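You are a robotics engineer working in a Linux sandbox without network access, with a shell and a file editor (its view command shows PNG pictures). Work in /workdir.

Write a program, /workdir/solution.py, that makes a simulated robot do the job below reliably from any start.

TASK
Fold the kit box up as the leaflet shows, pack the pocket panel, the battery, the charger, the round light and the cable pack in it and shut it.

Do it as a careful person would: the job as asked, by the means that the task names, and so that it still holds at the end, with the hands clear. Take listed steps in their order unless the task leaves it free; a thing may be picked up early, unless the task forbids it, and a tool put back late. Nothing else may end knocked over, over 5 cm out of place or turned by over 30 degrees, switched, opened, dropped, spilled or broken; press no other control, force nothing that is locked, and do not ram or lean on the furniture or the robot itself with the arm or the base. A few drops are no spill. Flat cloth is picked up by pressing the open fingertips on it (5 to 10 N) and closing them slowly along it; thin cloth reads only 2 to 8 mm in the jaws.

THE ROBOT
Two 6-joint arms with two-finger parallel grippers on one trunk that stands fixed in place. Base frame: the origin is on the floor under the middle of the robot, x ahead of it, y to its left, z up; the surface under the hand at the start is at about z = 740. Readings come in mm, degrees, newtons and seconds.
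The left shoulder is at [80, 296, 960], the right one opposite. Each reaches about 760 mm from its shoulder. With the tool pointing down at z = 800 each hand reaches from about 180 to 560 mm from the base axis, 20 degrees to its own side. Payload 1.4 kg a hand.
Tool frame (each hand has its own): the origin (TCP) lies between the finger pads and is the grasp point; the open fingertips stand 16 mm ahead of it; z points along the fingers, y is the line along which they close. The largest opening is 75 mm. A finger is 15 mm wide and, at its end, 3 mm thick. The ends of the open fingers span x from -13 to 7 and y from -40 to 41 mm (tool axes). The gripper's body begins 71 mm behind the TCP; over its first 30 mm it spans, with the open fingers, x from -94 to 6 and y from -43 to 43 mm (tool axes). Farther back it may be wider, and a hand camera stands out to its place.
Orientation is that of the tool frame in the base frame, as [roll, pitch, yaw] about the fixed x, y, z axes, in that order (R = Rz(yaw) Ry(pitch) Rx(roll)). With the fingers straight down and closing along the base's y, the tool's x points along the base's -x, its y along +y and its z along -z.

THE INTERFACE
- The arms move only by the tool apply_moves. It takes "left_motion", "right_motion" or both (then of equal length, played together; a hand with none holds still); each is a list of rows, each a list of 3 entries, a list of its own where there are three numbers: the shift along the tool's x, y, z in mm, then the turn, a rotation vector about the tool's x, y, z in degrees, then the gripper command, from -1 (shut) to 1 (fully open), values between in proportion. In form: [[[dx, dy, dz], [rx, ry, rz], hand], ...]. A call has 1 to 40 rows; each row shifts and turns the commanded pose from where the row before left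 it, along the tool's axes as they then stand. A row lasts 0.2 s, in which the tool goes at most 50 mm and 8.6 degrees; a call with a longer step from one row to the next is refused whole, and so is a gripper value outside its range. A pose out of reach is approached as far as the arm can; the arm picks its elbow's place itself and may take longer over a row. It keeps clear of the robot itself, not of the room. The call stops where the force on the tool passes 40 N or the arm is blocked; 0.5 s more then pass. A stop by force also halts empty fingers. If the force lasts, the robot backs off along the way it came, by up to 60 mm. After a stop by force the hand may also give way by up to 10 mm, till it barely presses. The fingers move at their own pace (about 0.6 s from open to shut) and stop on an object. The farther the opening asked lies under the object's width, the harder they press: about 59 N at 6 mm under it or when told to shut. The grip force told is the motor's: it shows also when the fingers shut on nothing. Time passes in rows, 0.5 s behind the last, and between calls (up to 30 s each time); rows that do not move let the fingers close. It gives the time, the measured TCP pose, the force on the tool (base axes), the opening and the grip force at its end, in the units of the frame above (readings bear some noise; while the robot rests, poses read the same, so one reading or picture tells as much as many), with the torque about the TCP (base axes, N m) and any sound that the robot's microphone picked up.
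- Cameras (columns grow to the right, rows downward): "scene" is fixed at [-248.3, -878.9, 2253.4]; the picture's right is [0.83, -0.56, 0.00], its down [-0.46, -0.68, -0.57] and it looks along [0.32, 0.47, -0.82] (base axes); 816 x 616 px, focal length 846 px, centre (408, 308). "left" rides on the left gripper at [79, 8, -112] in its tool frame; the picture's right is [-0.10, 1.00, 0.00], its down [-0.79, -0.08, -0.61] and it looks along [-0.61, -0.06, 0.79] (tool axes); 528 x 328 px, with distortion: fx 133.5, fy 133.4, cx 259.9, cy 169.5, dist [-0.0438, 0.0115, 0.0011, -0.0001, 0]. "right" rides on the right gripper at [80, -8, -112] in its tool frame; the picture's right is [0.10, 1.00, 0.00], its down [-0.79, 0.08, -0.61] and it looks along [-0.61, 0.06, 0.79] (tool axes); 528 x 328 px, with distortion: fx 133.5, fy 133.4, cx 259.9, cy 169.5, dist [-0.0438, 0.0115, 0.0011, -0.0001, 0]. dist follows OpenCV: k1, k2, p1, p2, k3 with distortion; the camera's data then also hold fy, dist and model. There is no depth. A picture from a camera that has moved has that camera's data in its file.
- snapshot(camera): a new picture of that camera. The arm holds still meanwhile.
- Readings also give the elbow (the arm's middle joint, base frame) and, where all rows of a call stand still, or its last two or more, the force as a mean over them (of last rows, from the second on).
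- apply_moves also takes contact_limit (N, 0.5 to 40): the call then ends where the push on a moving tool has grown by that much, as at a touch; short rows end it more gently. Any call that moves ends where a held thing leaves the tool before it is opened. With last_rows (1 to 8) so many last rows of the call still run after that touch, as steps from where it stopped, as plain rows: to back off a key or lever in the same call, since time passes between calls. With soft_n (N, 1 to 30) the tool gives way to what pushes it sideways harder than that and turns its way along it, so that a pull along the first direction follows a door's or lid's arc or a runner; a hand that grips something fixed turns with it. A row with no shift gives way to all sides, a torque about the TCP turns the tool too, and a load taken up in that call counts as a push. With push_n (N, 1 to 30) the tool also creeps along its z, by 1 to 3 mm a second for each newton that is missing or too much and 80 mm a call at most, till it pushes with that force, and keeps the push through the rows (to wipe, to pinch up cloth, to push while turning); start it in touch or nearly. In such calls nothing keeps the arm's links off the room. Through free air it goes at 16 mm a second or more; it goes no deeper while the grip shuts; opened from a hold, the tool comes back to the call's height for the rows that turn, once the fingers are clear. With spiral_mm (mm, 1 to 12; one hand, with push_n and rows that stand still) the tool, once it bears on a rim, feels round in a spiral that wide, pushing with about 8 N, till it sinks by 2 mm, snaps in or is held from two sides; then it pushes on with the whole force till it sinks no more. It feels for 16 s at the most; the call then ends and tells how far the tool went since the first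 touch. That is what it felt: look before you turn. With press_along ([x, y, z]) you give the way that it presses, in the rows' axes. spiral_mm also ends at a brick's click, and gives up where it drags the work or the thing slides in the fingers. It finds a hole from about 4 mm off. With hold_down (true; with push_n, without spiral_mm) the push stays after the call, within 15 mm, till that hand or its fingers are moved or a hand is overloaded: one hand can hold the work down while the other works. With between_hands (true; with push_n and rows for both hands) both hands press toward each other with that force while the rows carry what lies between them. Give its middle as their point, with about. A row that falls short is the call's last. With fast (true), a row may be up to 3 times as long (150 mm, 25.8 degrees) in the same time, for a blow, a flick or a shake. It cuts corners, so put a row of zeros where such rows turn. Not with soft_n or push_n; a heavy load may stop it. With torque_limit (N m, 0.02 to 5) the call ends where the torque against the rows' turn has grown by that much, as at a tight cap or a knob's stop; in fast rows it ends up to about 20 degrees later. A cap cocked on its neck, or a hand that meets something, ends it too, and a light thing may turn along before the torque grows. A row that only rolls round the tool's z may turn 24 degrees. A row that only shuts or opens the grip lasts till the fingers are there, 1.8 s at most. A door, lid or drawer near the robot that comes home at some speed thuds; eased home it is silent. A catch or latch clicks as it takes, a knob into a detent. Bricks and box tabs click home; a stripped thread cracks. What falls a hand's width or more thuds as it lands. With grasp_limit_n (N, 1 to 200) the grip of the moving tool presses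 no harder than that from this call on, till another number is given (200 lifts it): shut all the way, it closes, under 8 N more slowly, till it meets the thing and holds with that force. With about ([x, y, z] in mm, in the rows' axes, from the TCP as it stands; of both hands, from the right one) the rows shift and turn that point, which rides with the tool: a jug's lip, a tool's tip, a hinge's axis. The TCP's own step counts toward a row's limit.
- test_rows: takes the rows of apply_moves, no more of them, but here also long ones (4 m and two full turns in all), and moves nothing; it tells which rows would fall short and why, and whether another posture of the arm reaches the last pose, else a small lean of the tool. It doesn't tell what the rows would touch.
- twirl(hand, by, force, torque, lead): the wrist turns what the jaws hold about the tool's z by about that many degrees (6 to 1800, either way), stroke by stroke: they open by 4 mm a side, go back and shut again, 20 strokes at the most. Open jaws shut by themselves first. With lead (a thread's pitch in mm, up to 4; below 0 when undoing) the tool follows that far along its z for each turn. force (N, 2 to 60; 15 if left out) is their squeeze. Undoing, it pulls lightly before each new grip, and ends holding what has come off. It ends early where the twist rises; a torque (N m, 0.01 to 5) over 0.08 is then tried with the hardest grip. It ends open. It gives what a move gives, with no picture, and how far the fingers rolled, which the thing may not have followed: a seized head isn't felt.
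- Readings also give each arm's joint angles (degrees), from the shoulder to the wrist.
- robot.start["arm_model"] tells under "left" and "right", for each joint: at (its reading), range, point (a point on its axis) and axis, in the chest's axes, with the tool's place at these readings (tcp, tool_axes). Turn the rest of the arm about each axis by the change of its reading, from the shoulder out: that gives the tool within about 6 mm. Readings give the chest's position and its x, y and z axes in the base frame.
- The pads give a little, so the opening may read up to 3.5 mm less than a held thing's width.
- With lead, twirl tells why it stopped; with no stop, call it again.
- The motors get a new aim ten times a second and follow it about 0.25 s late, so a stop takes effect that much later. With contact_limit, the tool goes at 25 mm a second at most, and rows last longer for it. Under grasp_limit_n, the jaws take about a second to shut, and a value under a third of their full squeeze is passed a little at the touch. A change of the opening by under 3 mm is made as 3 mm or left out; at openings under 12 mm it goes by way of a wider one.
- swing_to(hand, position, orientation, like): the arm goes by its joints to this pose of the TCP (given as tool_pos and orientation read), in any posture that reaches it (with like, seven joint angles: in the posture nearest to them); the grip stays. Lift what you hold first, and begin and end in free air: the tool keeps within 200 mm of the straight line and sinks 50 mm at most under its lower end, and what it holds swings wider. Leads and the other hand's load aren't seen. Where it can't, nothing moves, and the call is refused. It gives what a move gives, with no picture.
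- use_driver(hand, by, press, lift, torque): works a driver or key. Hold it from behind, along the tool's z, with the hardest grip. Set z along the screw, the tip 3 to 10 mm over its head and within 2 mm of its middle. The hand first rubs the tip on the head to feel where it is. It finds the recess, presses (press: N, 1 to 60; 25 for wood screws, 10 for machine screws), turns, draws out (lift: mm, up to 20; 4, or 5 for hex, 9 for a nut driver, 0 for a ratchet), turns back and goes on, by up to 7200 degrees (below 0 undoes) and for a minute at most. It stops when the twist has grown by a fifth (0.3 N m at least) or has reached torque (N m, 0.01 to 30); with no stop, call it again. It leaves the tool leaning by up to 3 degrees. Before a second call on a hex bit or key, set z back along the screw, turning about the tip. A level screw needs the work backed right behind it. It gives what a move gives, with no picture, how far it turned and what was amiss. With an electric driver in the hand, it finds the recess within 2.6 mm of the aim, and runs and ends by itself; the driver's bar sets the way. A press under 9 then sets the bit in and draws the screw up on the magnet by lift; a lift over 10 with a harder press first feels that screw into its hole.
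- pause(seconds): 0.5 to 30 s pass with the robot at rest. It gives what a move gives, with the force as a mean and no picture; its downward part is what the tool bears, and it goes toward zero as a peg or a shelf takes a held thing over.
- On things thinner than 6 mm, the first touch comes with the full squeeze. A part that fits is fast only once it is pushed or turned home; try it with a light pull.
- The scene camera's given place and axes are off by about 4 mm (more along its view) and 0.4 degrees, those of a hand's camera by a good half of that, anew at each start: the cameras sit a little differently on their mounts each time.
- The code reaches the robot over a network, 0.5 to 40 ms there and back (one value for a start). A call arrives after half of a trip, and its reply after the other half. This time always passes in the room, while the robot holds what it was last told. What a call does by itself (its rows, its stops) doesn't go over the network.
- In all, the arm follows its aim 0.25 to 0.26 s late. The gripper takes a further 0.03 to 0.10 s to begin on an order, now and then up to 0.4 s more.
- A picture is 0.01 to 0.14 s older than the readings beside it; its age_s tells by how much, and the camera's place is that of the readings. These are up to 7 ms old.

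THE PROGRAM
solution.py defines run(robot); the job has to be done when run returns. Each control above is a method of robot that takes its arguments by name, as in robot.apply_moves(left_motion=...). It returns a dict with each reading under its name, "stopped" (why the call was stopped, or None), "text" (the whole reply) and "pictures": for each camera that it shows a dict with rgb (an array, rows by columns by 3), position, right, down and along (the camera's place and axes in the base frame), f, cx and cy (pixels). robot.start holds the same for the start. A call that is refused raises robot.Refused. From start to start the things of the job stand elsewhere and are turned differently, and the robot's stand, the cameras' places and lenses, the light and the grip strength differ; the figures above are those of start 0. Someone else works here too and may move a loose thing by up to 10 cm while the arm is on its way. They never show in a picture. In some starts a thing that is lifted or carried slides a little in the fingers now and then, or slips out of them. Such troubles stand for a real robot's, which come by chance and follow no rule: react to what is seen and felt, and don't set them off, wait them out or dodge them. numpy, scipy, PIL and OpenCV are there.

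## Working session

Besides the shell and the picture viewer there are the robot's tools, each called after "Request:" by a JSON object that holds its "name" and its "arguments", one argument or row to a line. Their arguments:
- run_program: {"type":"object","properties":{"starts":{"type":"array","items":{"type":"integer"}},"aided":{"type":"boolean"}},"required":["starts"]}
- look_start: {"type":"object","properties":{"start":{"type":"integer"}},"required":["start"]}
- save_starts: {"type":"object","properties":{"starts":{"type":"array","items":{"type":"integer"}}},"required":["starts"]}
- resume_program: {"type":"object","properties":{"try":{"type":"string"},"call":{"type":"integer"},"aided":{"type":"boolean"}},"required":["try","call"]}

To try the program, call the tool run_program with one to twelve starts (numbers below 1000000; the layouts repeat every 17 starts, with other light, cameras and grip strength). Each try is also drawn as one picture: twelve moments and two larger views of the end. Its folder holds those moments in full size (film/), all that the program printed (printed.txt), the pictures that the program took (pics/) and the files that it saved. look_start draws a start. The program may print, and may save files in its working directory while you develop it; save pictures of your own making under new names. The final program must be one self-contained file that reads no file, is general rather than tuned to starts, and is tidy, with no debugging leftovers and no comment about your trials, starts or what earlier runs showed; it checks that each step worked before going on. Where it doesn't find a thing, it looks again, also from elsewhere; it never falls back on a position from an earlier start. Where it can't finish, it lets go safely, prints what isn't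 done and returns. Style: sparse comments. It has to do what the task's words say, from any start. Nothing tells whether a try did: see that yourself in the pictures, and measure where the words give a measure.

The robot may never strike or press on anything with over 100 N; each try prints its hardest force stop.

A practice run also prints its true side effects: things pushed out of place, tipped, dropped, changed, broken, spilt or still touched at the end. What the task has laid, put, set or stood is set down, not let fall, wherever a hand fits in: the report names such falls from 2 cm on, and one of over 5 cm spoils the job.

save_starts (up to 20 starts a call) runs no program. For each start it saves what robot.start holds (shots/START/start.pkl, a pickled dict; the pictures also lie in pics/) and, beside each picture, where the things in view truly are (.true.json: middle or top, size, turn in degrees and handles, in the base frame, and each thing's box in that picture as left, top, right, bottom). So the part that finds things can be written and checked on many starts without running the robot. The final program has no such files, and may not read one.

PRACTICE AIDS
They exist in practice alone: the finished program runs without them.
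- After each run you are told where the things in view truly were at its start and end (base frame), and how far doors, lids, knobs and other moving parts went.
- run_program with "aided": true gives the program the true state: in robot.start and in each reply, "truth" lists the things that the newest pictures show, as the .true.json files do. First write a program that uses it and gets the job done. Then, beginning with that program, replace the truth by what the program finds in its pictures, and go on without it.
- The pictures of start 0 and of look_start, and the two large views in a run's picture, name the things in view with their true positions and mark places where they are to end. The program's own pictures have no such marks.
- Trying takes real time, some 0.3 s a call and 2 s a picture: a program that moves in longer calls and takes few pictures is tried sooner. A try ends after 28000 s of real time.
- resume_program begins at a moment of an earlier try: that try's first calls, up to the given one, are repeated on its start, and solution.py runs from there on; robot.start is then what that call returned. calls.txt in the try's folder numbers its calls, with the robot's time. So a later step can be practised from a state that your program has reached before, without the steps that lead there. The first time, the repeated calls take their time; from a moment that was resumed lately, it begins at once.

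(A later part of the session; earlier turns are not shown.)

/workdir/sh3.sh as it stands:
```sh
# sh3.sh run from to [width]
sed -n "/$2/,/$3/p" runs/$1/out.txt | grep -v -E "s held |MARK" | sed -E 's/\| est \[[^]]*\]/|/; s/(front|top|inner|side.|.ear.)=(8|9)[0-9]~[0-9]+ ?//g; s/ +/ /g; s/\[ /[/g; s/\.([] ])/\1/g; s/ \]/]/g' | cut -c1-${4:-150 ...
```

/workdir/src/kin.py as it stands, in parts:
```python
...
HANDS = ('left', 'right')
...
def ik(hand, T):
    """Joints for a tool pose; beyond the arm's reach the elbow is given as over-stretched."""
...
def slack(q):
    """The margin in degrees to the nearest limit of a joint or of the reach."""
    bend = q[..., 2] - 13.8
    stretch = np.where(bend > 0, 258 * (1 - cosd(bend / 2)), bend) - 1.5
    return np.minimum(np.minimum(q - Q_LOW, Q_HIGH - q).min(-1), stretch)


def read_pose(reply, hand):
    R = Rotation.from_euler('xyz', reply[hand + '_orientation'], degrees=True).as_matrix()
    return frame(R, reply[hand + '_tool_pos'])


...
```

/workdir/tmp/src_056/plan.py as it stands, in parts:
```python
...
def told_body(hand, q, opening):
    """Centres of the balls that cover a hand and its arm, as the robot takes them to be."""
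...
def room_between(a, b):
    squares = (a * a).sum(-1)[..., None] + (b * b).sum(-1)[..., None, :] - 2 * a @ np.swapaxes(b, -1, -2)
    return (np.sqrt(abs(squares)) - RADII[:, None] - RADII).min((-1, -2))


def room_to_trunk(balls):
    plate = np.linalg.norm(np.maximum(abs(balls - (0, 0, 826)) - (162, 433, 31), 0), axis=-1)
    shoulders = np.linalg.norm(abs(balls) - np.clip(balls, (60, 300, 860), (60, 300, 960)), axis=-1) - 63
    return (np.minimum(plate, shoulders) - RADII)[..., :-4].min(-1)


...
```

```bash
cd /workdir && sh sh3.sh 058_start52 "blank" "PLAN fear" 170 | head -80
```

```text
PLAN side- left [-101.5 35] flip 1 lean 0 cost 1.1 [0 1.1 42 60 30]
46s look [150, 147] #23 b459,45,-18 | 
49s hold [-1.3 0.6 2] #24 b459,45,-18 F [0.3 0.4 0.1] w75
51s down -0.7 #25 b459,45,-18 F [-0.6 -1.7 6.4] w75
53s edge [-0.5 2.4 -0.5] #26 b459,45,-18 rs=7 F [-6.3 0.7 -1.5] w75
!! 27 stopped in row 10 (right hand): the force on the tool passed its limit at 40 N (the readings are from after the stop); the commanded pose is now the measured one []
61s look [263, 276, 248] #33 b459,44,-18 rs=1 | 
PLAN side- left [-101.5 35] flip 1 lean 0 cost 1.1 [0 1.1 42 60 30]
70s look [149, 146] #36 b459,44,-18 | 
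73s hold [-2.2 -0.3 2.1] #37 b460,46,-18 F [0.4 0 0.5] w75
75s down -1.2 #38 b460,46,-18 F [0.6 0.8 8.6] w75
77s edge [0.5 3.9 -1.1] #39 b461,45,-18 rs=7 F [-10.7 1 -3.1] w75
81s edge [-0.7 2.9 -1.8] #40 b461,45,-18 rs=27 F [-10.7 -0.1 -1] w75
82s rel #41 b461,45,-18 rs=9 F [-0.1 0.5 0.1] w75
85s edge [-4.8 2.5 -1.7] #42 b461,45,-18 rs=37 F [-9.6 0.4 -0.8] w75
88s over [3.6 0.2 4.3] #43 b461,45,-18 rbe=-19 rfe=-19 rs=144 F [-5.1 0.7 14.9] w30
102s look [146, 160] #53 b461,45,-18 rbe=-16 rfe=-16 rs=88 | fear-=-11~1 bear-=-12~3
PLACE 2 [376 -50 0]
TOUCH -1 left [-101.5 -45 27.5]
135s look [179, 243] #56 b461,45,-18 | fear-=-11~1 bear-=-16~0
144s slid [1.5 0.5 -0] #58 b386,-44,-1 F [-0.6 0.2 1] w36
145s look [163, 257, 291] #62 b386,-44,-1 | fear-=-11~1 bear-=-16~0
PLAN side+ right [101.5 -70] flip 1 lean 0 cost 2.8 [0.9 0.6 30 0 -30]
153s look [122, 166] #65 b386,-44,-1 | fear-=-11~1 bear-=-16~0
156s hold [-0.5 -1.2 0.1] #66 b386,-44,-1 F [-1 -0 0.6] w75
158s down 0.3 #67 b386,-44,-1 F [-3.8 -0.9 12.8] w74
160s edge [0 -1.8 -5.2] #68 b386,-44,-1 ls=2 F [9.3 -0.3 -0.8] w75
164s edge [-58.7 -7 -5.2] #69 b386,-44,-1 ls=0 F [1.9 1 -0.7] w75
Trying again, as the finger slipped over the edge.
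171s look [222, 254, 236] #75 b386,-44,-1 | fear-=-11~1 bear-=-16~0
PLAN side+ right [101.5 -70] flip 1 lean 0 cost 3.1 [1.2 0.6 30 0 -30]
178s look [130, 168] #78 b386,-44,-1 | fear-=-12~1 bear-=-16~0
181s hold [0.9 -0.8 0.1] #79 b386,-44,-1 F [-1.2 -0.3 -0.2] w75
183s down 0.3 #80 b386,-44,-1 F [0.6 0 11] w74
185s edge [-0.3 0.3 -2.2] #81 b386,-44,-1 ls=5 F [11.2 -0.3 -1.5] w75
189s edge [-60.9 -7.6 -2.8] #82 b386,-44,-1 ls=0 F [-3.6 -2.5 1] w75
Trying again, as the finger slipped over the edge.
196s look [227, 251, 238] #88 b388,-46,-1 | fear-=-12~1 bear-=-16~0
PLAN side+ right [101.5 -70] flip 1 lean 0 cost 3.3 [1.4 0.6 30 0 -30]
204s look [132, 167] #91 b388,-46,-1 | fear-=-12~1 bear-=-16~0
206s hold [-1.1 -0.5 0.2] #92 b388,-46,-1 F [-2 -0.8 0.7] w75
209s down 0.3 #93 b388,-46,-1 F [2.2 -0.2 11.8] w74
211s edge [-0.9 -1.2 -3.2] #94 b388,-46,-1 ls=4 F [13.1 2.5 -1] w75
214s edge [-58.3 -7.7 -3.1] #95 b388,-46,-1 ls=2 F [5 1.4 -1] w75
Trying again, as the finger slipped over the edge.
222s look [215, 251, 236] #101 b389,-46,-1 | side+=3~1 fear-=-12~1 bear-=-16~0
PLAN side+ right [101.5 -70] flip 1 lean 0 cost 3.5 [1.6 0.6 30 0 -30]
229s look [132, 168] #104 b389,-46,-1 | side+=3~1 fear-=-12~1 bear-=-16~0
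232s hold [-1 0.6 -0.3] #105 b389,-46,-1 F [-2.3 0.1 0.2] w75
234s down -0.3 #106 b389,-46,-1 F [-4.9 -1.4 11.9] w74
236s edge [0.2 2 -2.4] #107 b389,-46,-1 ls=6 F [10.5 -0.8 -1] w75
240s edge [-0.6 0.8 -2.2] #108 b389,-46,-1 ls=27 F [6 -1.6 -0.3] w75
242s rel #109 b389,-46,-1 ls=10 F [-2.8 -0.4 0.7] w75
244s edge [3.2 0.9 -1.9] #110 b389,-46,-1 ls=40 F [9.7 -0 -0.5] w75
247s over [0.2 -1 0.9] #111 b389,-46,-1 lbe=-15 lfe=-15 ls=143 F [7.3 -0.6 14.1] w30
261s look [170, 151] #121 b390,-47,-1 lbe=-13 lfe=-13 ls=86 | fear+=-12~3 bear+=-13~1 fear-=-12~1 bear-=-16~0
PLAN fear+ left flip 1 lean 0 skew 0 last 150 cost 0.3 [0.3 0 0 0 -120]
```

```bash
cd /workdir && for d in runs/05[2-8]*; do if grep -q roll90 $d/out.txt; then echo "== $d $(grep -m1 'PLAN front' $d/out.txt | cut -c1-50)"; grep -E -m5 "roll90|roll148|squeezed|stroked|pressed" $d/out.txt | sed -E 's/ +/ /g; s/#[0-9]+ b[-0-9,]+//' | cut -c1-110; fi; done
```

```text
== runs/053_start34 PLAN front left [-15.   91.5] flip 1 lean 0 cost 0
331s roll90 [-0.3 -3.1 -1.7]  FW=90 iw=14 lfe=94 rfe=94 wt=73 F [-0.4 -1. 4.1] w57
== runs/053_start37 PLAN front left [-15.   91.5] flip 1 lean 0 cost 0
272s roll90 [ 0.2 1.4 -1.8]  FW=90 iw=13 lfe=96 rfe=95 wt=74 F [ 0.2 -0.7 4.9] w56
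274s roll148 [-0.7 -2.7 3.1]  iw=42 lfe=92 rfe=92 rs=90 wt=98 F [0.5 1.1 7.1] w31
277s squeezed  iw=109 lfe=90 rfe=90 rs=88 wt=72 F [ 2.8 -0.4 23.4] w8
283s stroked  iw=100 wt=80 F [-0.7 -1. 24.9] w9 [click]
290s pressed  iw=96 wt=83 F [-0.2 -0.2 -1. ] w0
== runs/053_start40 PLAN front right [-15.   91.5] flip -1 lean 0 cost
271s roll90 [-0.8 2.2 -2.2]  FW=91 iw=14 lfe=96 rfe=95 wt=74 F [-1.2 0.1 4. ] w57
273s roll148 [-0.4 -0.2 3.1]  iw=45 lfe=93 ls=90 rfe=93 rs=90 wt=98 F [-3.3 2. 7.9] w29
276s squeezed  iw=111 lfe=90 ls=89 rfe=90 wt=70 F [-0.9 0.7 4.3] w9
282s stroked  iw=109 F [ 0.4 1.2 14.5] w10
289s pressed  F [-0.5 0.3 -0.6] w0
== runs/056_start51 PLAN front left [-15.   91.5] flip 1 lean 0 cost 0
347s roll90 [ 0.2 1.2 -2.4]  FW=90 iw=13 lfe=96 rfe=90 wt=76 F [-0.6 -0.7 4.9] w63
350s roll148 [ 0.4 -0.2 3. ]  iw=47 lfe=92 ls=90 wt=98 F [ 0.9 -0.1 6.7] w29
353s squeezed  iw=110 lfe=90 ls=88 wt=70 F [-1.7 -0.4 4.2] w8
359s stroked  F [-1. -0.2 9.7] w10
366s pressed  F [ 0.4 0.8 -0.9] w0
== runs/056_start52 PLAN front left [-15.   91.5] flip 1 lean 0 cost 0
352s roll90 [ 0.8 -1.9 0.2]  FW=91 iw=13 lfe=97 rfe=97 wt=70 F [0.3 0.5 4.4] w63
355s roll148 [-0.1 -1.2 5. ]  iw=39 lfe=93 rfe=92 rs=90 wt=98 F [-0.2 2. 9.1] w31
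358s squeezed  iw=99 lfe=90 rfe=90 wt=72 F [-0.5 4.4 28.3] w13
364s stroked  FW=89 iw=89 rs=89 wt=79 F [-0.6 0. 15.9] w19
367s pressed  TILT14 BW=8 iw=109 wt=63 F [ -2.2 -4.4 -24.8] w16
== runs/056_start53 PLAN front left [-15.   91.5] flip 1 lean 0 cost 0
342s roll90 [-0.4 -1.1 -0.1]  FW=90 iw=13 lfe=97 rfe=97 wt=72 F [-1.8 -0.3 4.6] w63
344s roll148 [-1.5 -0.9 4.1]  iw=43 lfe=93 rfe=93 rs=90 wt=98 F [-0.9 2.5 8.6] w29
347s squeezed  iw=110 lfe=90 rfe=90 rs=89 wt=70 F [-2.6 -0.1 4.6] w8
353s stroked  iw=100 wt=80 F [-1.2 0.7 25.4] w9 [click]
360s pressed  iw=95 wt=85 F [ 0. -0.3 -1.3] w0
== runs/056_start60 PLAN front left [ 0.  91.5] flip 1 lean 0 cost 0.1
365s roll90 [ 1. -4.5 -1.2]  FW=90 iw=14 lfe=97 rfe=97 wt=73 F [-1.3 -0.5 3. ] w63
367s roll148 [-0.4 0.7 3. ]  iw=46 lfe=91 rfe=91 rs=90 wt=98 F [0.8 2.4 8.4] w28
370s squeezed  iw=110 lfe=90 rfe=90 rs=88 wt=70 F [-2.1 1.2 3. ] w8
377s stroked  iw=100 wt=80 F [-1.3 0.5 23.9] w9 [click]
383s pressed  iw=94 wt=85 F [ 0.4 -0.7 -0.3] w0
== runs/056_start66 PLAN front left [ 0.  91.5] flip 1 lean 0 cost 0.2
367s roll90 [ 0.2 -1.6 -0.6]  FW=90 iw=14 lfe=96 rfe=97 wt=74 F [-1.1 1. 4.6] w63
370s roll148 [-1.3 -0.8 1.3]  iw=47 lfe=91 ls=90 rfe=91 rs=90 wt=98 F [2. 1.2 6.9] w29
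373s squeezed  iw=110 lfe=90 rfe=90 rs=88 wt=70 F [-0.6 1.2 7.2] w9
379s stroked  iw=99 wt=81 F [-1.4 -0.9 12.5] w9 [click]
385s pressed  iw=91 wt=88 F [ 0.4 0.2 -0.6] w0
== runs/058_start51 PLAN front left [-15.   91.5] flip 1 lean 0 cost 0
366s roll90 [-0.1 0.2 0.7]  FW=90 iw=52 lfe=95 rfe=91 wt=38 F [-0.9 0.3 5.6] w63
369s roll148 [-0.2 -2.1 14.3]  iw=108 lfe=91 wt=27 F [ 2.8 4.1 22.2] w28
373s squeezed  iw=122 wt=57 F [-1.6 -1.2 17.5] w8
379s stroked  iw=120 wt=60 F [-2.7 0.1 12.7] w9
385s pressed  FW=50 iw=74 lfe=85 rfe=87 rs=89 wt=32 F [ 0.7 0.4 -0.9] w0
== runs/058_start52 PLAN front left [-15.   91.5] flip 1 lean 0 cost 0
409s roll90 [ 0.1 -0.2 -2.7]  FW=90 iw=13 lfe=95 rfe=95 wt=76 F [ 1.5 -0.3 4.7] w63
414s roll148 [-1.8 0.1 0.8]  iw=48 lfe=90 rfe=90 rs=90 wt=98 F [1.3 3.9 7.9] w29
416s squeezed  iw=109 rs=88 wt=71 F [ 3.1 -0.1 7.5] w8
423s stroked  iw=99 wt=82 F [-0.7 0.5 13.8] w9 [click]
429s pressed  iw=92 wt=87 F [-0. 0. -1.2] w0
== runs/058_start54 PLAN front left [15.  91.5] flip 1 lean 0 cost 0.3
300s roll90 [ 0.8 -0.6 -1. ]  FW=89 iw=14 lfe=95 rfe=95 wt=74 F [ 0.1 -0.5 5. ] w63
302s roll148 [-1. -1.3 2.2]  iw=46 lfe=90 ls=90 rfe=90 wt=98 F [-0.1 1.3 6.9] w29
305s squeezed  iw=110 rs=88 wt=71 F [ 3.1 -1.4 10. ] w8
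311s stroked  F [-0.3 -2. 10.6] w10
317s pressed  F [ 0.9 -0. -0.9] w0
== runs/058_start56 PLAN front left [ 0.  91.5] flip 1 lean 0 cost 0.3
465s roll90 [ 2.6 -2.2 -0.9]  FW=90 iw=14 lfe=97 rfe=97 wt=74 F [ 0.1 -0.3 4.4] w63
467s roll148 [ 2.1 -1. 4.6]  iw=44 lfe=92 rfe=92 rs=90 wt=98 F [0.9 1.5 8.9] w29
470s squeezed  iw=108 lfe=90 rfe=90 rs=88 wt=72 F [ 2.3 -0.2 14.2] w8
476s stroked  iw=100 wt=81 F [-0.2 -0. 27.8] w9 [click]
483s pressed  iw=97 wt=82 F [ 0. 0.4 -1.1] w0
== runs/058_start58 PLAN front left [-15.   91.5] flip 1 lean 0 cost 0
335s roll90 [ 2.3 -2.5 -2. ]  FW=90 iw=13 lfe=96 rfe=96 wt=73 F [-2. 0.2 3.7] w63
337s roll148 [1.4 1.3 2.8]  iw=47 lfe=92 rfe=92 rs=90 wt=98 F [ 1. 1.8 10.7] w28
340s squeezed  iw=110 lfe=90 rfe=90 rs=88 wt=71 F [ 3.4 -0.5 4.1] w8
346s stroked  iw=99 wt=82 F [-0.4 0.8 15. ] w9 [click]
353s pressed  iw=91 wt=88 F [ 1. 1.3 -0.1] w0
== runs/058_start63 PLAN front left [-15.   91.5] flip 1 lean 0 cost 0
348s roll90 [ 0.5 -1. -2. ]  FW=90 iw=14 lfe=96 rfe=96 wt=73 F [ 0.2 -0.7 4.7] w63
352s roll148 [-1. 0.3 2. ]  iw=46 lfe=91 rfe=91 rs=90 wt=98 F [-2.1 4.3 8.7] w29
356s squeezed  iw=110 lfe=90 rfe=90 rs=88 wt=70 F [ 2.9 -0.6 4. ] w9
362s stroked  iw=98 wt=82 F [ 0.7 -0.6 15. ] w9 [click]
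368s pressed  iw=91 wt=89 F [ 1.1 -1.2 -1.6] w0
```

```bash
cd /workdir && sed -n '/blank/,/PLAN front/p' runs/058_start51/out.txt | grep -v -E "s held |MARK" | sed -E 's/\| est \[[^]]*\]/|/; s/ +/ /g; s/\[ /[/g; s/\.([] ])/\1/g; s/ \]/]/g' | cut -c1-170 | tail -42
```

```text
126s edge [0.8 0 0.4] #60 b370,102,-27 rs=29 F [-11.3 -0.2 -1] w75
128s rel #61 b370,102,-27 rs=11 F [-1.3 0.2 -0] w75
131s edge [-4.2 0.1 -0.3] #62 b370,102,-28 rs=39 F [-8.3 0.1 -0.7] w75
133s over [5.2 1.2 3.7] #63 b370,102,-28 rfe=-24 rs=146 F [-8.6 1.3 18.2] w30
147s look [117, 149] #73 b370,101,-28 rbe=-22 rfe=-22 rs=89 | side+=85~1 fear+=-13~0 bear+=-13~0 side-=84~1 fear-=-13~2 bear-=-12~3
PLAN fear+ left flip 1 lean 0 skew 0 last 150 cost 1.3 [1.1 0 0 60 -180]
154s look [116, 162] #76 b370,101,-28 | side+=85~1 fear+=-13~0 bear+=-13~0 side-=84~0 fear-=-13~2 bear-=-15~1
157s hold [1.1 0.9 -0.2] #77 b370,101,-28 F [-2 -0.7 0.3] w40
158s astride [1.9 0.8 1.9] #78 b370,101,-28 F [-4.7 -1.4 0.8] w40
164s ear [0.5 0.3 -0.3] 1.8 #79 b370,101,-28 lfe=149 ls=90 F [1.8 0.8 2] w2
173s look [176, 194] #84 b370,101,-28 lfe=85 ls=87 | side+=85~0 fear+=87~3 bear+=-13~0 side-=87~0 fear-=-13~2 bear-=-16~1
PLAN fear- left flip -1 lean 0 skew 0 last 150 cost 0.0 [0 0 0 60 -180]
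178s look [108, 168] #87 b370,101,-28 | side+=85~0 fear+=85~1 bear+=-13~0 side-=87~0 fear-=-14~1 bear-=-16~1
181s hold [-1.2 -1 -0.9] #88 b370,101,-28 F [1.7 1.3 1.1] w40
182s astride [1.2 2.1 -0.8] #89 b370,101,-28 F [-1.5 -1.7 0.8] w40
188s ear [1.3 -1.2 -0.1] 1.8 #90 b370,101,-28 BW=-2 rfe=149 F [1.1 -1.2 -0.7] w2
196s look [256, 170] #95 b370,101,-28 rfe=85 | side+=85~0 fear+=85~1 bear+=-13~0 side-=87~1 fear-=87~5 bear-=-17~1
PLACE 2 [376 -10 -24]
TOUCH -1 left [-101.5 -45 27.5]
229s look [183, 126] #98 b370,101,-28 | side+=85~0 fear+=85~1 bear+=-13~0 side-=87~0 fear-=87~5 bear-=-17~1
237s slid [0.6 -0.3 1.4] #100 b378,-13,-24 BW=-0 F [-1.1 0.9 0.2] w36
238s look [178, 170, 272] #104 b378,-13,-24 | side+=85~0 fear+=84~1 bear+=-13~0 side-=87~1 fear-=87~5 bear-=-17~1
PLAN bear+ right flip 1 lean 22 skew 0 last 160 cost 2.4 [2.4 0 0 -60 120]
245s look [136, 250] #107 b378,-13,-24 | side+=85~0 fear+=84~1 bear+=-13~0 side-=87~0 fear-=88~2 bear-=-17~1
247s hold [3.7 0.1 -0.7] #108 b378,-13,-24 F [-0.9 -2.4 0.5] w40
248s astride [-0.5 0.7 1.4] #109 b378,-13,-24 F [0.4 0.5 0.2] w40
256s ear [-31 -16 1.8] 3.5 #110 b371,-4,-33 lbe=134 ls=83 F [0.1 -5.6 11.5] w4
regain [79, 228] [89, 212] [375 1 -29] [('bear+', 78)]
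269s look [79, 228] #115 b378,-6,-29 lbe=81 ls=80 | side+=81~1 fear+=84~1 bear+=93~5 side-=88~0 fear-=87~1 bear-=-17~1
PLAN bear- right flip 1 lean 0 skew 0 last 80 cost 4.5 [4.5 0 0 0 180]
277s look [197, 101] #118 b378,-6,-29 | side+=80~0 fear+=85~1 bear+=92~5 side-=88~0 fear-=87~1 bear-=-17~1
280s hold [1.7 -1.7 -1] #119 b378,-6,-29 F [-0.4 1.1 0.5] w40
282s astride [-1 0.5 1.7] #120 b378,-6,-29 F [0.3 -0.5 0.6] w40
286s ear [1.4 1.5 1.7] 1.8 #121 b378,-6,-29 rbe=80 F [1 2.1 2.1] w2
299s look [198, 160] #126 b378,-6,-29 rbe=46 | side+=78~0 fear+=85~1 bear+=90~4 side-=89~0 fear-=87~1 bear-=44~1
PLAN bear- left flip -1 lean 0 skew 0 last 160 cost 0.6 [0 0.6 30 60 -240]
305s look [115, 157] #129 b378,-6,-29 | side+=78~0 fear+=85~1 bear+=82~1 side-=88~0 fear-=87~1 bear-=44~1
308s hold [1.1 0.1 -0] #130 b378,-6,-29 F [0.9 -0.9 -0.7] w40
310s astride [1.4 -0.9 2.2] #131 b378,-6,-29 F [1.3 -1.3 0.7] w40
315s ear [0.7 -0.3 0.3] 1.8 #132 b377,-6,-29 rbe=159 F [0.3 1 1.8] w2
329s look [208, 173] #137 b377,-6,-29 rbe=95 | side+=79~1 fear+=85~1 bear+=82~1 side-=89~1 fear-=87~2 bear-=94~5
PLAN front left [-15 91.5] flip 1 lean 0 cost 0.8 [0.4 0.3 15 0 -60]
```

```bash
cd /workdir && cat > tmp/s1.py <<'E'
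import pickle,glob,re
for d in sorted(glob.glob('runs/05[3-8]*')):
    try: o=open(d+'/out.txt').read()
    except: continue
    m=re.search(r'PLAN front.*\n.*?#(\d+)',o)
    if not m: continue
    log=pickle.load(open(d+'/log.pkl','rb'));T={}
    marks={int(n):k for k,n in re.findall(r'MARK (\S+) (\d+)',o)}
    out=[]
    for i,l in enumerate(log[:int(m[1])+1]):
        for t in l[2].get('truth',[]): T[t['name']]=t
        if i in marks and marks[i]!='cal':
            g=lambda n:[round(T[k]['now']) for k in T if n in k][0]
            out.append(f"{marks[i]}:{g('left side')}/{g('right side')}")
    print(d[5:],*out,[(k[8:],round(T[k]['now'])) for k in T if 'ear' in k and 'now' in T[k]][:0],[round(T[k]['now']) for k in sorted(T) if 'ear' in k and 'now' in T[k]])
E
python3 tmp/s1.py
```

```text
053_start34 side+:87/0 side-:87/87 fear+:87/87 fear-:87/87 bear+:87/87 bear-:87/88 [] [94, 85, 95, 85]
053_start37 side+:86/0 side-:86/87 fear+:86/87 fear-:86/88 bear-:86/88 bear+:87/88 [] [95, 85, 95, 85]
053_start40 side+:86/0 side-:86/87 fear+:87/87 fear-:87/88 bear+:87/88 bear-:87/88 [] [94, 85, 93, 85]
056_start51 side+:86/0 side-:86/89 fear+:86/89 fear-:86/89 bear+:87/89 bear-:87/90 bear-:86/90 [] [93, 85, 94, 85]
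056_start52 side-:0/87 side+:86/86 fear+:86/86 fear-:86/87 bear+:87/87 bear-:87/87 [] [94, 85, 95, 85]
056_start53 side+:86/0 side-:86/87 fear+:86/87 fear-:86/87 fear-:86/87 bear-:86/87 bear+:86/87 [] [94, 85, 95, 84]
056_start60 side+:86/0 side-:86/86 fear+:86/86 fear-:86/87 bear-:86/87 bear+:87/87 [] [94, 85, 94, 85]
056_start66 side+:87/0 side-:87/85 fear+:88/85 fear-:88/86 bear-:88/86 bear-:88/86 bear+:88/86 [] [95, 85, 94, 85]
058_start51 side+:86/0 side-:86/89 fear+:87/89 fear-:87/89 bear+:80/89 bear-:80/90 bear-:80/90 [] [81, 85, 95, 85]
058_start52 side-:0/88 side+:86/87 fear+:87/87 fear-:87/88 bear+:87/88 bear-:87/88 [] [93, 85, 95, 85]
058_start54 side+:86/0 side-:86/86 fear+:87/86 fear-:87/86 bear-:87/86 bear+:87/87 [] [95, 85, 95, 85]
058_start56 side+:85/0 side-:85/86 fear-:85/86 bear-:85/87 bear-:85/87 fear+:86/87 bear+:86/87 [] [95, 85, 94, 85]
058_start58 side-:0/86 side+:87/86 fear+:87/86 fear-:87/86 bear+:87/86 bear-:87/86 [] [95, 85, 95, 85]
058_start63 side+:87/0 side-:87/87 fear+:87/87 fear-:87/87 bear-:87/87 bear+:87/87 [] [95, 85, 95, 85]
```

```bash
cd /workdir && cat > tmp/s2.py <<'E'
exec(open('tmp/lib.py').read())
run,calls=sys.argv[1],eval(sys.argv[2])
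log=pickle.load(open(f'runs/{run}/log.pkl','rb'))
for i in calls:
    name,kw,r=log[i]
    print(i,name,{k:(len(v) if 'motion' in k else v) for k,v in kw.items()},r.get('stopped'),r['clock'] if 'clock' in r else '')
    print('   extra',{k:v for k,v in r.items() if not re.match(r'(left|right)_|chest|truth|pictures|text|cmd|clock|stopped',k)})
    if 'cmd' in r:
        for h in HANDS:
            q=ik(h,read_pose(r,h));c=ik(h,r['cmd'][h])
            print('  ',h,'q',q,'cmd-q',c-q,'F',r[h+'_ft_force'],'pos',r[h+'_tool_pos'],'trunk',round(float(room_to_trunk(told_body(h,c,0)))),'slack',round(float(slack(c))))
        print('   between',room_between(*[told_body(h,ik(h,r['cmd'][h]),0) for h in HANDS]).round())
E
python3 tmp/s2.py 058_start51 "[109,110,111,112]"; ls runs/058_start51 runs/058_start51/film; grep -n "^110\|^ *110" runs/058_start51/calls.txt | cut -c1-300
```

```text
109 apply_moves {'right_motion': 4, 'left_motion': 4} None 248.5
   extra {"left joints allow a turn about the tool's z of": [170.0, -70.0], "right joints allow a turn about the tool's z of": [170.0, -70.0]}
   left q [-23.3  42.5 100.2  38.6  -2.3  44.6] cmd-q [-0.   0.6  0.4 -2.   2.1 -0.1] F [-2.4, -0.7, 12.2] pos [373.8, 123.9, 758.2] trunk 116 slack 51
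   right q [ 32.   54.7  73.8  63.2 -15.5  48.3] cmd-q [-0.   0.1  0.1 -0.2 -0.1  0.3] F [0.6, 0.3, 0.2] pos [431.2, -157.8, 792.3] trunk 122 slack 25
   between 61.0
110 apply_moves {'right_motion': 32, 'left_motion': 32} None 255.5
   extra {"left joints allow a turn about the tool's z of": [170.0, -70.0], "right joints allow a turn about the tool's z of": [10.0, -230.0]}
   left q [-23.2  42.5  99.7  37.6   0.4  44.1] cmd-q [-0.1  0.7  0.9 -1.3 -0.1  0.4] F [2.7, 1.7, 17.8] pos [383.9, 128.9, 757.4] trunk 116 slack 51
   right q [ 15.9  34.6 111.   27.9  21.8 -95. ] cmd-q [ -0.4   0.6  -0.2  -5.4  -0.6 -12.8] F [-2.2, -5.2, 11.5] pos [403.1, -95.9, 798.9] trunk 117 slack 10
   between 127.0
111 pause {'seconds': 8} None 264.0
   extra {}
112 apply_moves {'right_motion': 12, 'left_motion': 12} None 267.2
   extra {"left joints allow a turn about the tool's z of": [170.0, -70.0], "right joints allow a turn about the tool's z of": [80.0, -160.0]}
   left q [-23.2  42.5  99.5  37.9   0.4  44.1] cmd-q [-0.1  0.5  1.1 -1.3 -0.5  0.4] F [0.4, 2.5, 15.3] pos [384.0, 128.9, 757.8] trunk 116 slack 51
   right q [ 17.9  54.9  73.7  64.   16.3 -39.5] cmd-q [-0.   0.1  0.2 -0.4 -0.3 -0. ] F [-1.6, -1.5, 0.2] pos [401.5, -112.7, 792.8] trunk 122 slack 24
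   between 173.0
runs/058_start51:
calls.txt
film
film.png
log.pkl
marks.pkl
out.txt
pics
printed.txt
solution.py

runs/058_start51/film:
00_0s.png
01_19s.png
02_66s.png
03_95s.png
04_123s.png
05_157s.png
06_239s.png
07_305s.png
08_385s.png
09_471s.png
10_592s.png
11_676s.png
110:110 255.5 s apply_moves
```

```bash
cd /workdir && cat > tmp/s3.py <<'E'
import glob,re,collections
S=collections.defaultdict(list)
for d in sorted(glob.glob('runs/0[4-9]*')):
    try: o=open(d+'/out.txt').read()
    except: continue
    for m in re.finditer(r'PLAN (.)ear. (\w+) flip (\S+) lean (\S+) skew (\S+) last (\d+)(?:(?!PLAN).)*?s ear \[([^\]]*)\](?:(?!\n).)*?e=(\d+)',o,re.S):
        v=[float(x) for x in m[7].split()]
        if int(m[6])>130: S[m[1],m[3],m[4]].append(f"{m[8]}/{(v[0]**2+v[1]**2)**.5:.0f}")
for k in sorted(S): print(k,len(S[k]),*S[k][-16:])
E
python3 tmp/s3.py
```

```text
('b', '-1', '-12') 2 159/1 160/1
('b', '-1', '0') 12 160/2 160/1 159/2 159/1 160/3 160/3 159/3 159/1 160/1 159/1 160/3 160/2
('b', '-1', '12') 1 160/1
('b', '1', '-12') 1 159/2
('b', '1', '0') 12 158/1 159/2 156/3 157/2 159/1 159/2 159/3 160/2 157/2 160/2 160/2 160/3
('b', '1', '22') 1 134/35
('f', '-1', '-12') 1 149/2
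('f', '-1', '0') 13 149/0 150/2 150/2 149/1 150/1 149/2 149/1 150/1 149/2 150/1 150/2 149/1 150/1
('f', '-1', '22') 1 150/1
('f', '1', '0') 16 150/2 150/1 150/0 150/4 149/0 150/1 149/0 150/1 150/0 149/0 149/1 150/1 149/0 150/1 150/1 150/1
```

```bash
cd /workdir && cat > tmp/s4.py <<'E'
import glob,re,collections,sys
exec(open('tmp/lib.py').read())
n=collections.Counter()
for d in sorted(glob.glob('runs/'+sys.argv[1]+'*')):
    try: o=open(d+'/out.txt').read();log=pickle.load(open(d+'/log.pkl','rb'))
    except: continue
    for b in o.split('PLAN ')[1:]:
        if 's down' not in b: continue
        h=re.match(r'(\S+) (\w+) \[([^\]]*)\] flip (\S+) lean (\S+)',b)
        slip='s rel' not in b and 'slipped' in b
        n[h[1][:4],slip]+=1
        e=re.findall(r's edge (\[[^\]]*\]) #(\d+) \S+ (.*?) ?F (\[[^\]]*\])',b)
        dn=re.search(r's down (\S+) #(\d+).*F (\[[^\]]*\])',b)
        if slip or len(sys.argv)>2:
            r=log[int(dn[2])][2];q=ik(h[2],read_pose(r,h[2]))
            print(re.sub(r'\.([] ])',r'\1',re.sub(' +',' ',f"{'SLIP' if slip else 'ok'} {d[5:]} {h[1]} {h[2]} {h[3]} f{h[4]} l{h[5]} q{q.round()} dn{dn[1]} {dn[3]} | "+' | '.join(f'{a} {c} F{f}' for a,_,c,f in e[:1]))))
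print(n)
E
python3 tmp/s4.py "05[2-8]"
```

```text
Traceback (most recent call last):
  File "/workdir/tmp/s4.py", line 15, in <module>
    r=log[int(dn[2])][2];q=ik(h[2],read_pose(r,h[2]))
              ~~^^^
TypeError: 'NoneType' object is not subscriptable
```

```bash
cd /workdir && python3 tmp/s2.py 058_start52 "[25,26,27,39,40]" | grep -v extra
```

```text
25 apply_moves {'left_motion': 8, 'right_motion': 8} None 51.0
   left q [-26.3  26.8 127.3  16.4   1.8  98.8] cmd-q [-0.1 -0.   0.8 -0.1  1.5 -0.2] F [-1.1, -1.4, 6.4] pos [353.5, 112.3, 764.2] trunk 115 slack 19
   right q [28.  67.6 60.3 22.5 27.9 -8.7] cmd-q [-0.1  2.1  1.1  8.9 -9.   2.9] F [0.4, -0.9, 25.2] pos [519.0, 38.4, 746.8] trunk 124 slack 20
   between 135.0
26 apply_moves {'left_motion': 8, 'right_motion': 8} None 53.2
   left q [-26.   25.6 126.5  16.8   1.9  99.1] cmd-q [ -0.   -0.4  -0.9 -10.6   0.9   2.6] F [-5.8, 2.6, -1.5] pos [362.6, 109.9, 774.2] trunk 114 slack 16
   right q [28.3 67.6 60.9 22.3 28.1 -8.8] cmd-q [ 0.4  2.3  1.  14.5 -3.5  1.6] F [7.5, -2.2, 22.8] pos [514.5, 40.4, 743.9] trunk 124 slack 21
   between 81.0
27 apply_moves {'left_motion': 14, 'right_motion': 14} stopped in row 10 (right hand): the force on the tool passed its limit at 40 N (the readings are from after the stop); the commanded pose is now the measured one 55.8
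   left q [-26.   26.8 126.9  16.7   1.9  98.7] cmd-q [ 0.1 -3.7 -3.7 -7.   1.1  2.9] F [-0.6, -0.1, -0.2] pos [355.9, 113.3, 765.3] trunk 114 slack 16
   right q [28.1 66.7 61.7 18.3 29.7 -9.7] cmd-q [ 0.6  3.2  0.2 18.9 -4.7  2.3] F [-0.7, -0.3, 2.8] pos [524.0, 48.4, 756.0] trunk 124 slack 21
   between 74.0
39 apply_moves {'left_motion': 8, 'right_motion': 8} None 77.2
   left q [-26.2  25.8 126.2  16.8   2.3  99. ] cmd-q [ -0.   -0.5  -0.7 -10.6   0.5   2.7] F [-9.9, 4.2, -3.1] pos [363.7, 109.5, 773.5] trunk 114 slack 16
   right q [28.1 67.4 61.5 22.6 27.7 -9. ] cmd-q [ 0.4  2.2  1.  13.9 -3.2  1.7] F [8.0, -1.0, 24.0] pos [512.8, 36.0, 741.6] trunk 124 slack 21
   between 81.0
40 apply_moves {'left_motion': 14, 'right_motion': 14} None 80.6
   left q [-26.2  23.4 124.5  20.4   2.3  99.1] cmd-q [  0.1  -0.2  -1.3 -10.7   0.7   2.6] F [-10.2, 3.2, -1.0] pos [368.4, 107.2, 791.1] trunk 114 slack 16
   right q [28.  67.7 61.1 23.  28.  -9. ] cmd-q [ 0.6  1.9  1.5 13.9 -3.   1.7] F [8.5, -1.0, 25.4] pos [512.7, 35.9, 741.1] trunk 124 slack 22
   between 75.0
```

```bash
cd /workdir && sed -i "s/        if slip or len(sys.argv)>2:/        if dn and (slip or len(sys.argv)>2):/" tmp/s4.py && python3 tmp/s4.py "05[2-8]"
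```

```text
SLIP 056_start51 side+ right 101.5 -35 f-1 l12 q[38 65 53 50 12 27] dn0.6 [ 0.7 0.6 10.1] | [-1.7 0.2 -3.5] ls=3 F[ 9 -0.9 -2 ]
SLIP 056_start51 back right 30 -91.5 f-1 l12 q[ 14 21 142 -16 18 -37] dn4.2 [ 0.3 -0.8 12.6] | [ 3.9 21.6 8.4] lf=49 F[ 0.4 0.3 -1.3]
SLIP 056_start51 back right 30 -91.5 f-1 l12 q[ 14 21 142 -15 19 -37] dn4.9 [ 0.4 -1.1 15.2] | [ 3.8 21.7 10.1] lf=49 F[ 3.3 0.8 -2.5]
SLIP 056_start51 back right 30 -91.5 f-1 l12 q[ 13 21 142 -16 19 -37] dn4.6 [ 1 -3.2 20.5] | [ 3.9 22 9 ] lf=49 F[ 0.3 -0.2 -0.2]
SLIP 056_start51 back right 30 -91.5 f-1 l12 q[ 13 21 142 -15 19 -37] dn4.8 [-0.2 -2.6 20.5] | [ 4.5 23.1 9.5] lf=49 F[ 1.3 -0.5 -0.4]
SLIP 056_start66 wing- left -97 -218 f-1 l12 q[-68 63 56 44 2 -14] dn1.8 [ 0.3 2.8 10.8] | [2.7 2 0.1] rlw=6 F[-8.8 -0.1 -3.5]
SLIP 058_start51 side+ right 101.5 -35 f-1 l12 q[38 65 54 49 12 27] dn0.9 [-0.8 -2.2 10.3] | [-1.9 1.3 -0.7] ls=5 F[ 9.2 -1.3 -2.4]
SLIP 058_start52 side+ right 101.5 -70 f1 l0 q[ 16 67 51 72 2 -106] dn0.3 [-3.8 -0.9 12.8] | [ 0 -1.8 -5.2] ls=2 F[ 9.3 -0.3 -0.8]
SLIP 058_start52 side+ right 101.5 -70 f1 l0 q[ 16 67 53 71 2 -106] dn0.3 [ 0.6 0 11 ] | [-0.3 0.3 -2.2] ls=5 F[11.2 -0.3 -1.5]
SLIP 058_start52 side+ right 101.5 -70 f1 l0 q[ 16 67 52 71 2 -106] dn0.3 [ 2.2 -0.2 11.8] | [-0.9 -1.2 -3.2] ls=4 F[13.1 2.5 -1 ]
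Counter({('side', False): 46, ('fron', True): 23, ('wing', False): 23, ('fron', False): 14, ('flap', False): 11, ('back', False): 10, ('side', True): 7, ('back', True): 7, ('wing', True): 1})
```

```bash
cd /workdir && sed -n '/GRIP charger/,$p' runs/058_start54/out.txt | sed -E 's/\| est \[[^]]*\]/|/; s/ +/ /g' | cut -c1-200; grep -c . runs/058_start54/calls.txt
```

```text
GRIP charger left 5.6 40 -24
charg 0.92 562s sight [653. 185. 740. 69.] true [642.0, 182.0, 749.0] -112.0 #239 b333,69,14 F [-6. 2.5 -1.3] w75
564s around [-5. 1.3 -0.9] #240 b333,69,14 F [-5.1 1.4 1. ] w75
!! 241 stopped in row 10 (left hand): the force on the tool passed its limit at 40 N (the readings are from after the stop); the commanded pose is now the measured one []
Trying again, as a hand was held up.
!! 242 stopped in row 3 (left hand): the force on the tool passed its limit at 40 N (the readings are from after the stop); the commanded pose is now the measured one []
!! 246 stopped in row 3 (left hand): the force on the tool passed its limit at 40 N (the readings are from after the stop); the commanded pose is now the measured one []
FAILED an arm was held up on its way ['do', 'recover', 'travel']
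real 895 cpu 121
246
```

```bash
cd /workdir && sh sh3.sh 058_start56 "PLAN lid" "real" 200; sh sh3.sh 058_start63 "PLAN lid" "real" 200;  sh sh3.sh 058_start52 "PLAN back" "real" 200 | head -40
```

```text
PLAN lid right -30 flip -1 lean 0 cost 0.6 [0 0.6 30 -30 89]
861s look [93, 0] #319 b381,69,-1 | back=39~1 lid=9~1 flap=62~1 wing+=92~1 wing-=93~0
864s hold [-0.1 1.1 0.7] #320 b381,69,-1 F [-0.2 0.9 0.9] w0
869s 50 [0 1.9 1.6] #321 b381,69,-1 BW=91 l=47 F [-1.5 -2.1 3.5] w0
874s look [189, 214] #326 b381,69,-1 l=63 | back=88~1 lid=64~1 flap=62~1 wing+=92~1 wing-=93~0
882s tucked [-0.2 0.3 0.5] [1.5 -0.7 0.5] #328 b381,69,-1 BW=88 l=80 lf=94 F [1 -1.3 4.1] w0
886s pressed [2.1 1.4 -0.1] #330 b381,69,-2 BW=81 l=56 lf=66 F [0.8 0 -0.4] w0
regain [79, 73] [84, 72] [378 67 -2] [('lid', 49)]
889s look [79, 73] #334 b381,69,-2 | back=88~1 lid=92~4 flap=88~3 wing+=92~2 wing-=93~1
regain [115, 0, 96] [115, 0, 104] [379 69 -2] [('lid', -18)]
894s look [115, 0, 96] #338 b381,69,-1 BW=49 l=42 | back=88~3 lid=92~5 flap=88~4 wing+=92~3 wing-=93~3
real 1580 cpu 475
PLAN lid right -30 flip -1 lean 0 cost 0.6 [0 0.6 30 -30 89]
REGAIN [0, 0] [190, 0] [377 136 2] []
760s look [190, 0] #323 b378,135,2 l=4 | back=39~0 lid=8~1 flap=63~1 wing+=92~1 wing-=92~0
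Trying again, as the box has moved.
768s look [239, 185, 157] #329 b378,135,2 BW=30 | back=34~2 lid=2~2 flap=66~3 wing+=92~1 wing-=88~2
PLAN lid right -30 flip -1 lean 0 cost 0.5 [0 0.5 15 -30 89]
776s look [203, 43] #332 b378,135,2 BW=32 | back=34~1 lid=2~1 flap=66~3 wing+=92~1 wing-=88~1
778s hold [1.8 1.3 -0.3] #333 b378,135,2 F [-0.4 -1.6 0.6] w0
784s 50 [0.6 1.9 1.2] #334 b378,135,2 BW=91 l=46 F [-1.8 -1.8 3.9] w0
790s look [218, 147] #339 b378,135,2 l=62 | back=90~1 lid=63~1 flap=67~3 wing+=92~1 wing-=87~1
798s tucked [1.2 -0.6 0.1] [1 -1.5 -0] #341 b378,134,1 BW=87 l=82 lf=92 rbe=89 F [-2.9 -3.9 3.5] w0
803s pressed [1.3 0.9 -1.6] #343 b378,134,1 l=93 lf=87 F [-0.3 0.4 -1.4] w0
805s look [216, 275] #347 b378,134,1 | back=87~0 lid=91~0 flap=88~3 wing+=92~1 wing-=87~1
810s look [281, 67, 197] #351 b378,134,1 | back=88~1 lid=90~1 flap=88~4 wing+=92~3 wing-=87~3
real 1322 cpu 281
PLAN back right [-30 -91.5] flip -1 lean 0 cost 4.4 [1.9 1.5 42 -30 -30]
569s look [189, 335] #255 b418,43,7 | flap=63~0 wing+=95~0 wing-=92~1
572s hold [-2.2 -0.3 -0.8] #256 b418,43,7 F [-0.3 0 -0.1] w75
574s down 0.4 #257 b418,43,7 F [-0.3 -1.4 12.7] w74
577s edge [-1.4 -0.5 -2] #258 b418,43,7 BW=4 l=5 F [-0.8 -4.8 -0.8] w75
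584s edge [1.9 5.2 -1.3] #259 b418,43,7 BW=18 l=32 F [1.8 -0.4 -1.2] w75
589s rel #260 b418,43,7 BW=2 l=10 F [0.3 -0.5 0.5] w75
595s edge [0.2 3.9 -0.6] #261 b418,43,7 BW=23 l=29 F [3.9 -1.6 0.1] w75
599s 100 [0.5 -0.4 -1.8] #262 b418,43,7 BW=82 l=32 F [-2.5 -2.8 -0.8] w75
612s look [80, 300] #267 b418,43,7 BW=36 l=14 | back=34~1 lid=16~2 flap=64~1 wing+=95~1 wing-=92~2
GRIP pocket panel right 256.3 52 -24
DRAG right 6.7 [-120 0 0]
pocke 0.06 620s sight None true [685.0, -296.0, 748.0] -27.0 #269 b418,43,7 BW=31 l=12 F [-7.3 1.1 -0.2] w0
622s touch [1.4 -3.1 1.9] #270 b418,43,7 F [-0.9 1 7.6] w0
GRIP pocket panel right 2.7 52 -24
630s sight None true [569.0, -296.0, 748.0] -27.0 #273 b418,43,7 F [-5.8 1.9 0.3] w74
route right False 31 -10 [341 -169 871]
route cost 43.3
route right False 31 -14 [373 -266 876]
route cost 66.4
route right False 0 -15 [374 -266 876]
route cost 63.2
GRIP pocket panel right 2.7 52 -24
657s sight None true [569.0, -296.0, 748.0] -27.0 #295 b429,75,7 BW=29 F [-3.3 -0.1 0.9] w74
route right False 31 -10 [341 -169 871]
route cost 43.3
route right False 31 -14 [373 -266 876]
route cost 66.4
route right False 0 -14 [373 -266 876]
route cost 60.1
GRIP pocket panel right 2.7 52 -24
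683s sight None true [569.0, -296.0, 748.0] -27.0 #317 b429,77,8 F [1.7 -0.1 1.2] w74
route right False 31 -10 [341 -169 871]
route cost 43.3
route right False 31 -14 [373 -266 876]
route cost 66.4
route right False 0 -15 [374 -266 876]
route cost 62.3
GRIP pocket panel right 2.7 52 -24
709s sight None true [569.0, -296.0, 748.0] -27.0 #339 b429,77,8 F [-5.8 1.8 1.1] w74
```

```bash
cd /workdir && python3 tmp/s2.py 058_start54 "[238,240,241,242,244,245,246]" | grep -v -E "extra|right q|between"; python3 - <<'E'
exec(open('/workdir/tmp/lib.py').read())
log=pickle.load(open('/workdir/runs/058_start54/log.pkl','rb'))
for i in (238,240,241,246): print(log[i][2]['left_joint angles'],log[i][2]['left_elbow'])
print([ (t['name'],t.get('centre'),t.get('yaw'),t.get('size')) for t in log[0][2]['truth'] if 'kit box ' not in t['name']])
E
head -c 400 runs/058_start54/out.txt; tail -12 runs/058_start54/printed.txt | cut -c1-300
```

```text
238 apply_moves {'left_motion': 16, 'right_motion': 16, 'fast': True} None 562.0
   left q [-9.7 64.9 43.4 42.6 -7.3 -7.2] cmd-q [-0.1  0.8 -1.7  1.   0.1 -0.2] F [-6.4, 0.9, -1.3] pos [638.0, 185.3, 821.7] trunk 124 slack 6
240 apply_moves {'left_motion': 7} None 564.5
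   left q [-9.9 75.3 33.6 42.9 -7.7 -8.8] cmd-q [ 0.   0.4 -0.8 -0.5 -0.3 -0.4] F [-5.3, 0.0, 1.0] pos [649.9, 181.6, 772.2] trunk 125 slack 2
241 apply_moves {'left_motion': 10, 'grasp_limit_n': 30.0} stopped in row 10 (left hand): the force on the tool passed its limit at 40 N (the readings are from after the stop); the commanded pose is now the measured one 568.7
   left q [-9.9 75.2 29.4 49.1 -8.1 -9.3] cmd-q [ 0.1  0.1 -3.7  0.8  0.   0. ] F [6.9, -0.7, -1.0] pos [643.0, 182.0, 789.4] trunk 125 slack 0
242 apply_moves {'left_motion': 3, 'right_motion': 3, 'grasp_limit_n': 200} stopped in row 3 (left hand): the force on the tool passed its limit at 40 N (the readings are from after the stop); the commanded pose is now the measured one 570.0
   left q [-9.9 75.6 30.1 49.1 -7.9 -9.3] cmd-q [ 0.1 -0.4 -0.7 -0.  -0.1  0. ] F [6.4, -1.3, -0.7] pos [638.8, 182.3, 781.7] trunk 125 slack 1
244 apply_moves {'left_motion': 3, 'right_motion': 3, 'grasp_limit_n': 200} None 572.2
   left q [-10.   75.1  31.4  48.   -7.9  -9.2] cmd-q [ 0.   0.5 -0.9  1.  -0.  -0.1] F [-1.9, 0.4, -0.3] pos [639.3, 181.8, 780.9] trunk 125 slack 1
245 apply_moves {'left_motion': 3, 'right_motion': 3} None 573.3
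   left q [-10.   74.6  29.2  50.6  -7.9  -9.3] cmd-q [-0.   0.8 -1.7  1.6  0.  -0. ] F [-10.2, 1.6, -0.4] pos [639.5, 182.2, 794.7] trunk 125 slack 0
246 apply_moves {'left_motion': 11, 'right_motion': 11, 'fast': True} stopped in row 3 (left hand): the force on the tool passed its limit at 40 N (the readings are from after the stop); the commanded pose is now the measured one 574.8
   left q [-10.5  74.5  29.7  53.9  -7.5  -9. ] cmd-q [-14.5 -64.5  70.3  16.1   7.5   9. ] F [-23.0, 4.3, -2.6] pos [623.4, 180.4, 790.2] trunk 110 slack 18
[9.7, 64.9, 0.0, 43.3, 42.6, 82.7, -7.3] [315.1, 255.9, 1072.1]
[9.9, 75.4, 0.0, 33.4, 43.0, 82.2, -8.9] [331.1, 253.1, 1026.2]
[9.9, 75.1, 0.0, 29.7, 48.9, 81.9, -9.3] [331.0, 253.1, 1028.0]
[10.5, 74.5, 0.0, 29.7, 53.9, 82.5, -9.0] [329.9, 250.0, 1030.9]
[('kit box', [418.0, 99.0, 741.0], 176.0, [203.0, 183.0, 3.0]), ('pocket panel', [614.0, -240.0, 748.0], 37.0, [52.0, 110.0, 16.0]), ('battery', [360.0, -354.0, 749.0], -117.0, [38.0, 68.0, 19.0]), ('charger', [642.0, 182.0, 749.0], -112.0, [40.0, 56.0, 18.0]), ('round light', [500.0, 467.0, 749.0], 55.0, [48.0, 48.0, 18.0]), ('cable pack', [312.0, 369.0, 749.0], -174.0, [36.0, 60.0, 18.0])]
blank 0.6 416.0 88.0 -8 0 13 leaflet 0.75 704.0 72.0 2 pocke 0.47 batte 0.84 charg 0.85 round 0.47 cable 0.91 MARK cal 20
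PLAN side+ left [101.5  70. ] flip -1 lean 0 cost 1.7 [  0.5   0.6  30.  -60.   60. ]
43s look [137, 261] #23 b418,99,-4  | est [415.5 103.4  -3.5] 
46s hold [ 0.6 -0.5  1.4] #24 b418,99,-4  F [-2.4 -0.1  0.1] w75
48s down -1.4 #25 b418,99,-4  F [ 4.3 -0.3  9.4] w75
51s edge [ 
```

```bash
cd /workdir && cat > tmp/s5.py <<'E'
import pickle,glob,re,sys,numpy as np
for d in sorted(glob.glob('runs/'+sys.argv[1]+'*')):
    try: o=open(d+'/out.txt').read();log=pickle.load(open(d+'/log.pkl','rb'))
    except: continue
    T={};ev=[]
    for i,l in enumerate(log):
        r=l[2]
        if r.get('stopped') and 'left the tool' in r['stopped']: ev.append(f"#{i} LOST")
        for t in r.get('truth',[]):
            if 'centre' in t and 'now' not in t:
                if t['name'] in T:
                    j,p=T[t['name']];s=np.linalg.norm(np.subtract(t['centre'],p)[:2])
                    near=min(np.linalg.norm(np.subtract(x[2][h+'_tool_pos'],p)) for x in log[j:i+1] if 'left_tool_pos' in x[2] for h in ('left','right'))
                    low=min(x[2][h+'_tool_pos'][2] for x in log[j:i+1] if 'left_tool_pos' in x[2] for h in ('left','right'))
                    if s>15 and (near>70 if t['name']!='kit box' else l[1].get('fast') or low>800) and (t['name']=='kit box' or t['centre'][2]<750.5): ev.append(f"#{j}-{i} {t['name']} {s:.0f} t={r.get('clock')}")
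                T[t['name']]=i,t['centre']
    if ev: print(d[5:],*ev,sep='; ')
E
python3 tmp/s5.py "0[3-5]" 2>&1 | cut -c1-300
```

```text
Traceback (most recent call last):
  File "/workdir/tmp/s5.py", line 13, in <module>
    near=min(np.linalg.norm(np.subtract(x[2][h+'_tool_pos'],p)) for x in log[j:i+1] if 'left_tool_pos' in x[2] for h in ('left','right'))
ValueError: min() iterable argument is empty
```

```bash
cd /workdir && sed -i 's/log\[j:i+1\]/log[max(j-4,0):i+1]/g' tmp/s5.py && python3 tmp/s5.py "0[3-5]" 2>&1 | cut -c1-300
```

```text
030_start3; #13 LOST
Traceback (most recent call last):
  File "/workdir/tmp/s5.py", line 13, in <module>
    near=min(np.linalg.norm(np.subtract(x[2][h+'_tool_pos'],p)) for x in log[max(j-4,0):i+1] if 'left_tool_pos' in x[2] for h in ('left','right'))
ValueError: min() iterable argument is empty
```

```bash
cd /workdir && sed -i 's/log\[max(j-4,0):i+1\]/log[max(j-9,0):i+1]/g' tmp/s5.py && python3 tmp/s5.py "0[4-5]" 2>&1 | cut -c1-300
```

```text
053_start37; #129 LOST
056_start52; #137 LOST; #141 LOST
058_start52; #179 LOST; #276-277 kit box 35 t=636.5
058_start63; #136 LOST; #320-321 kit box 48 t=759.7
```

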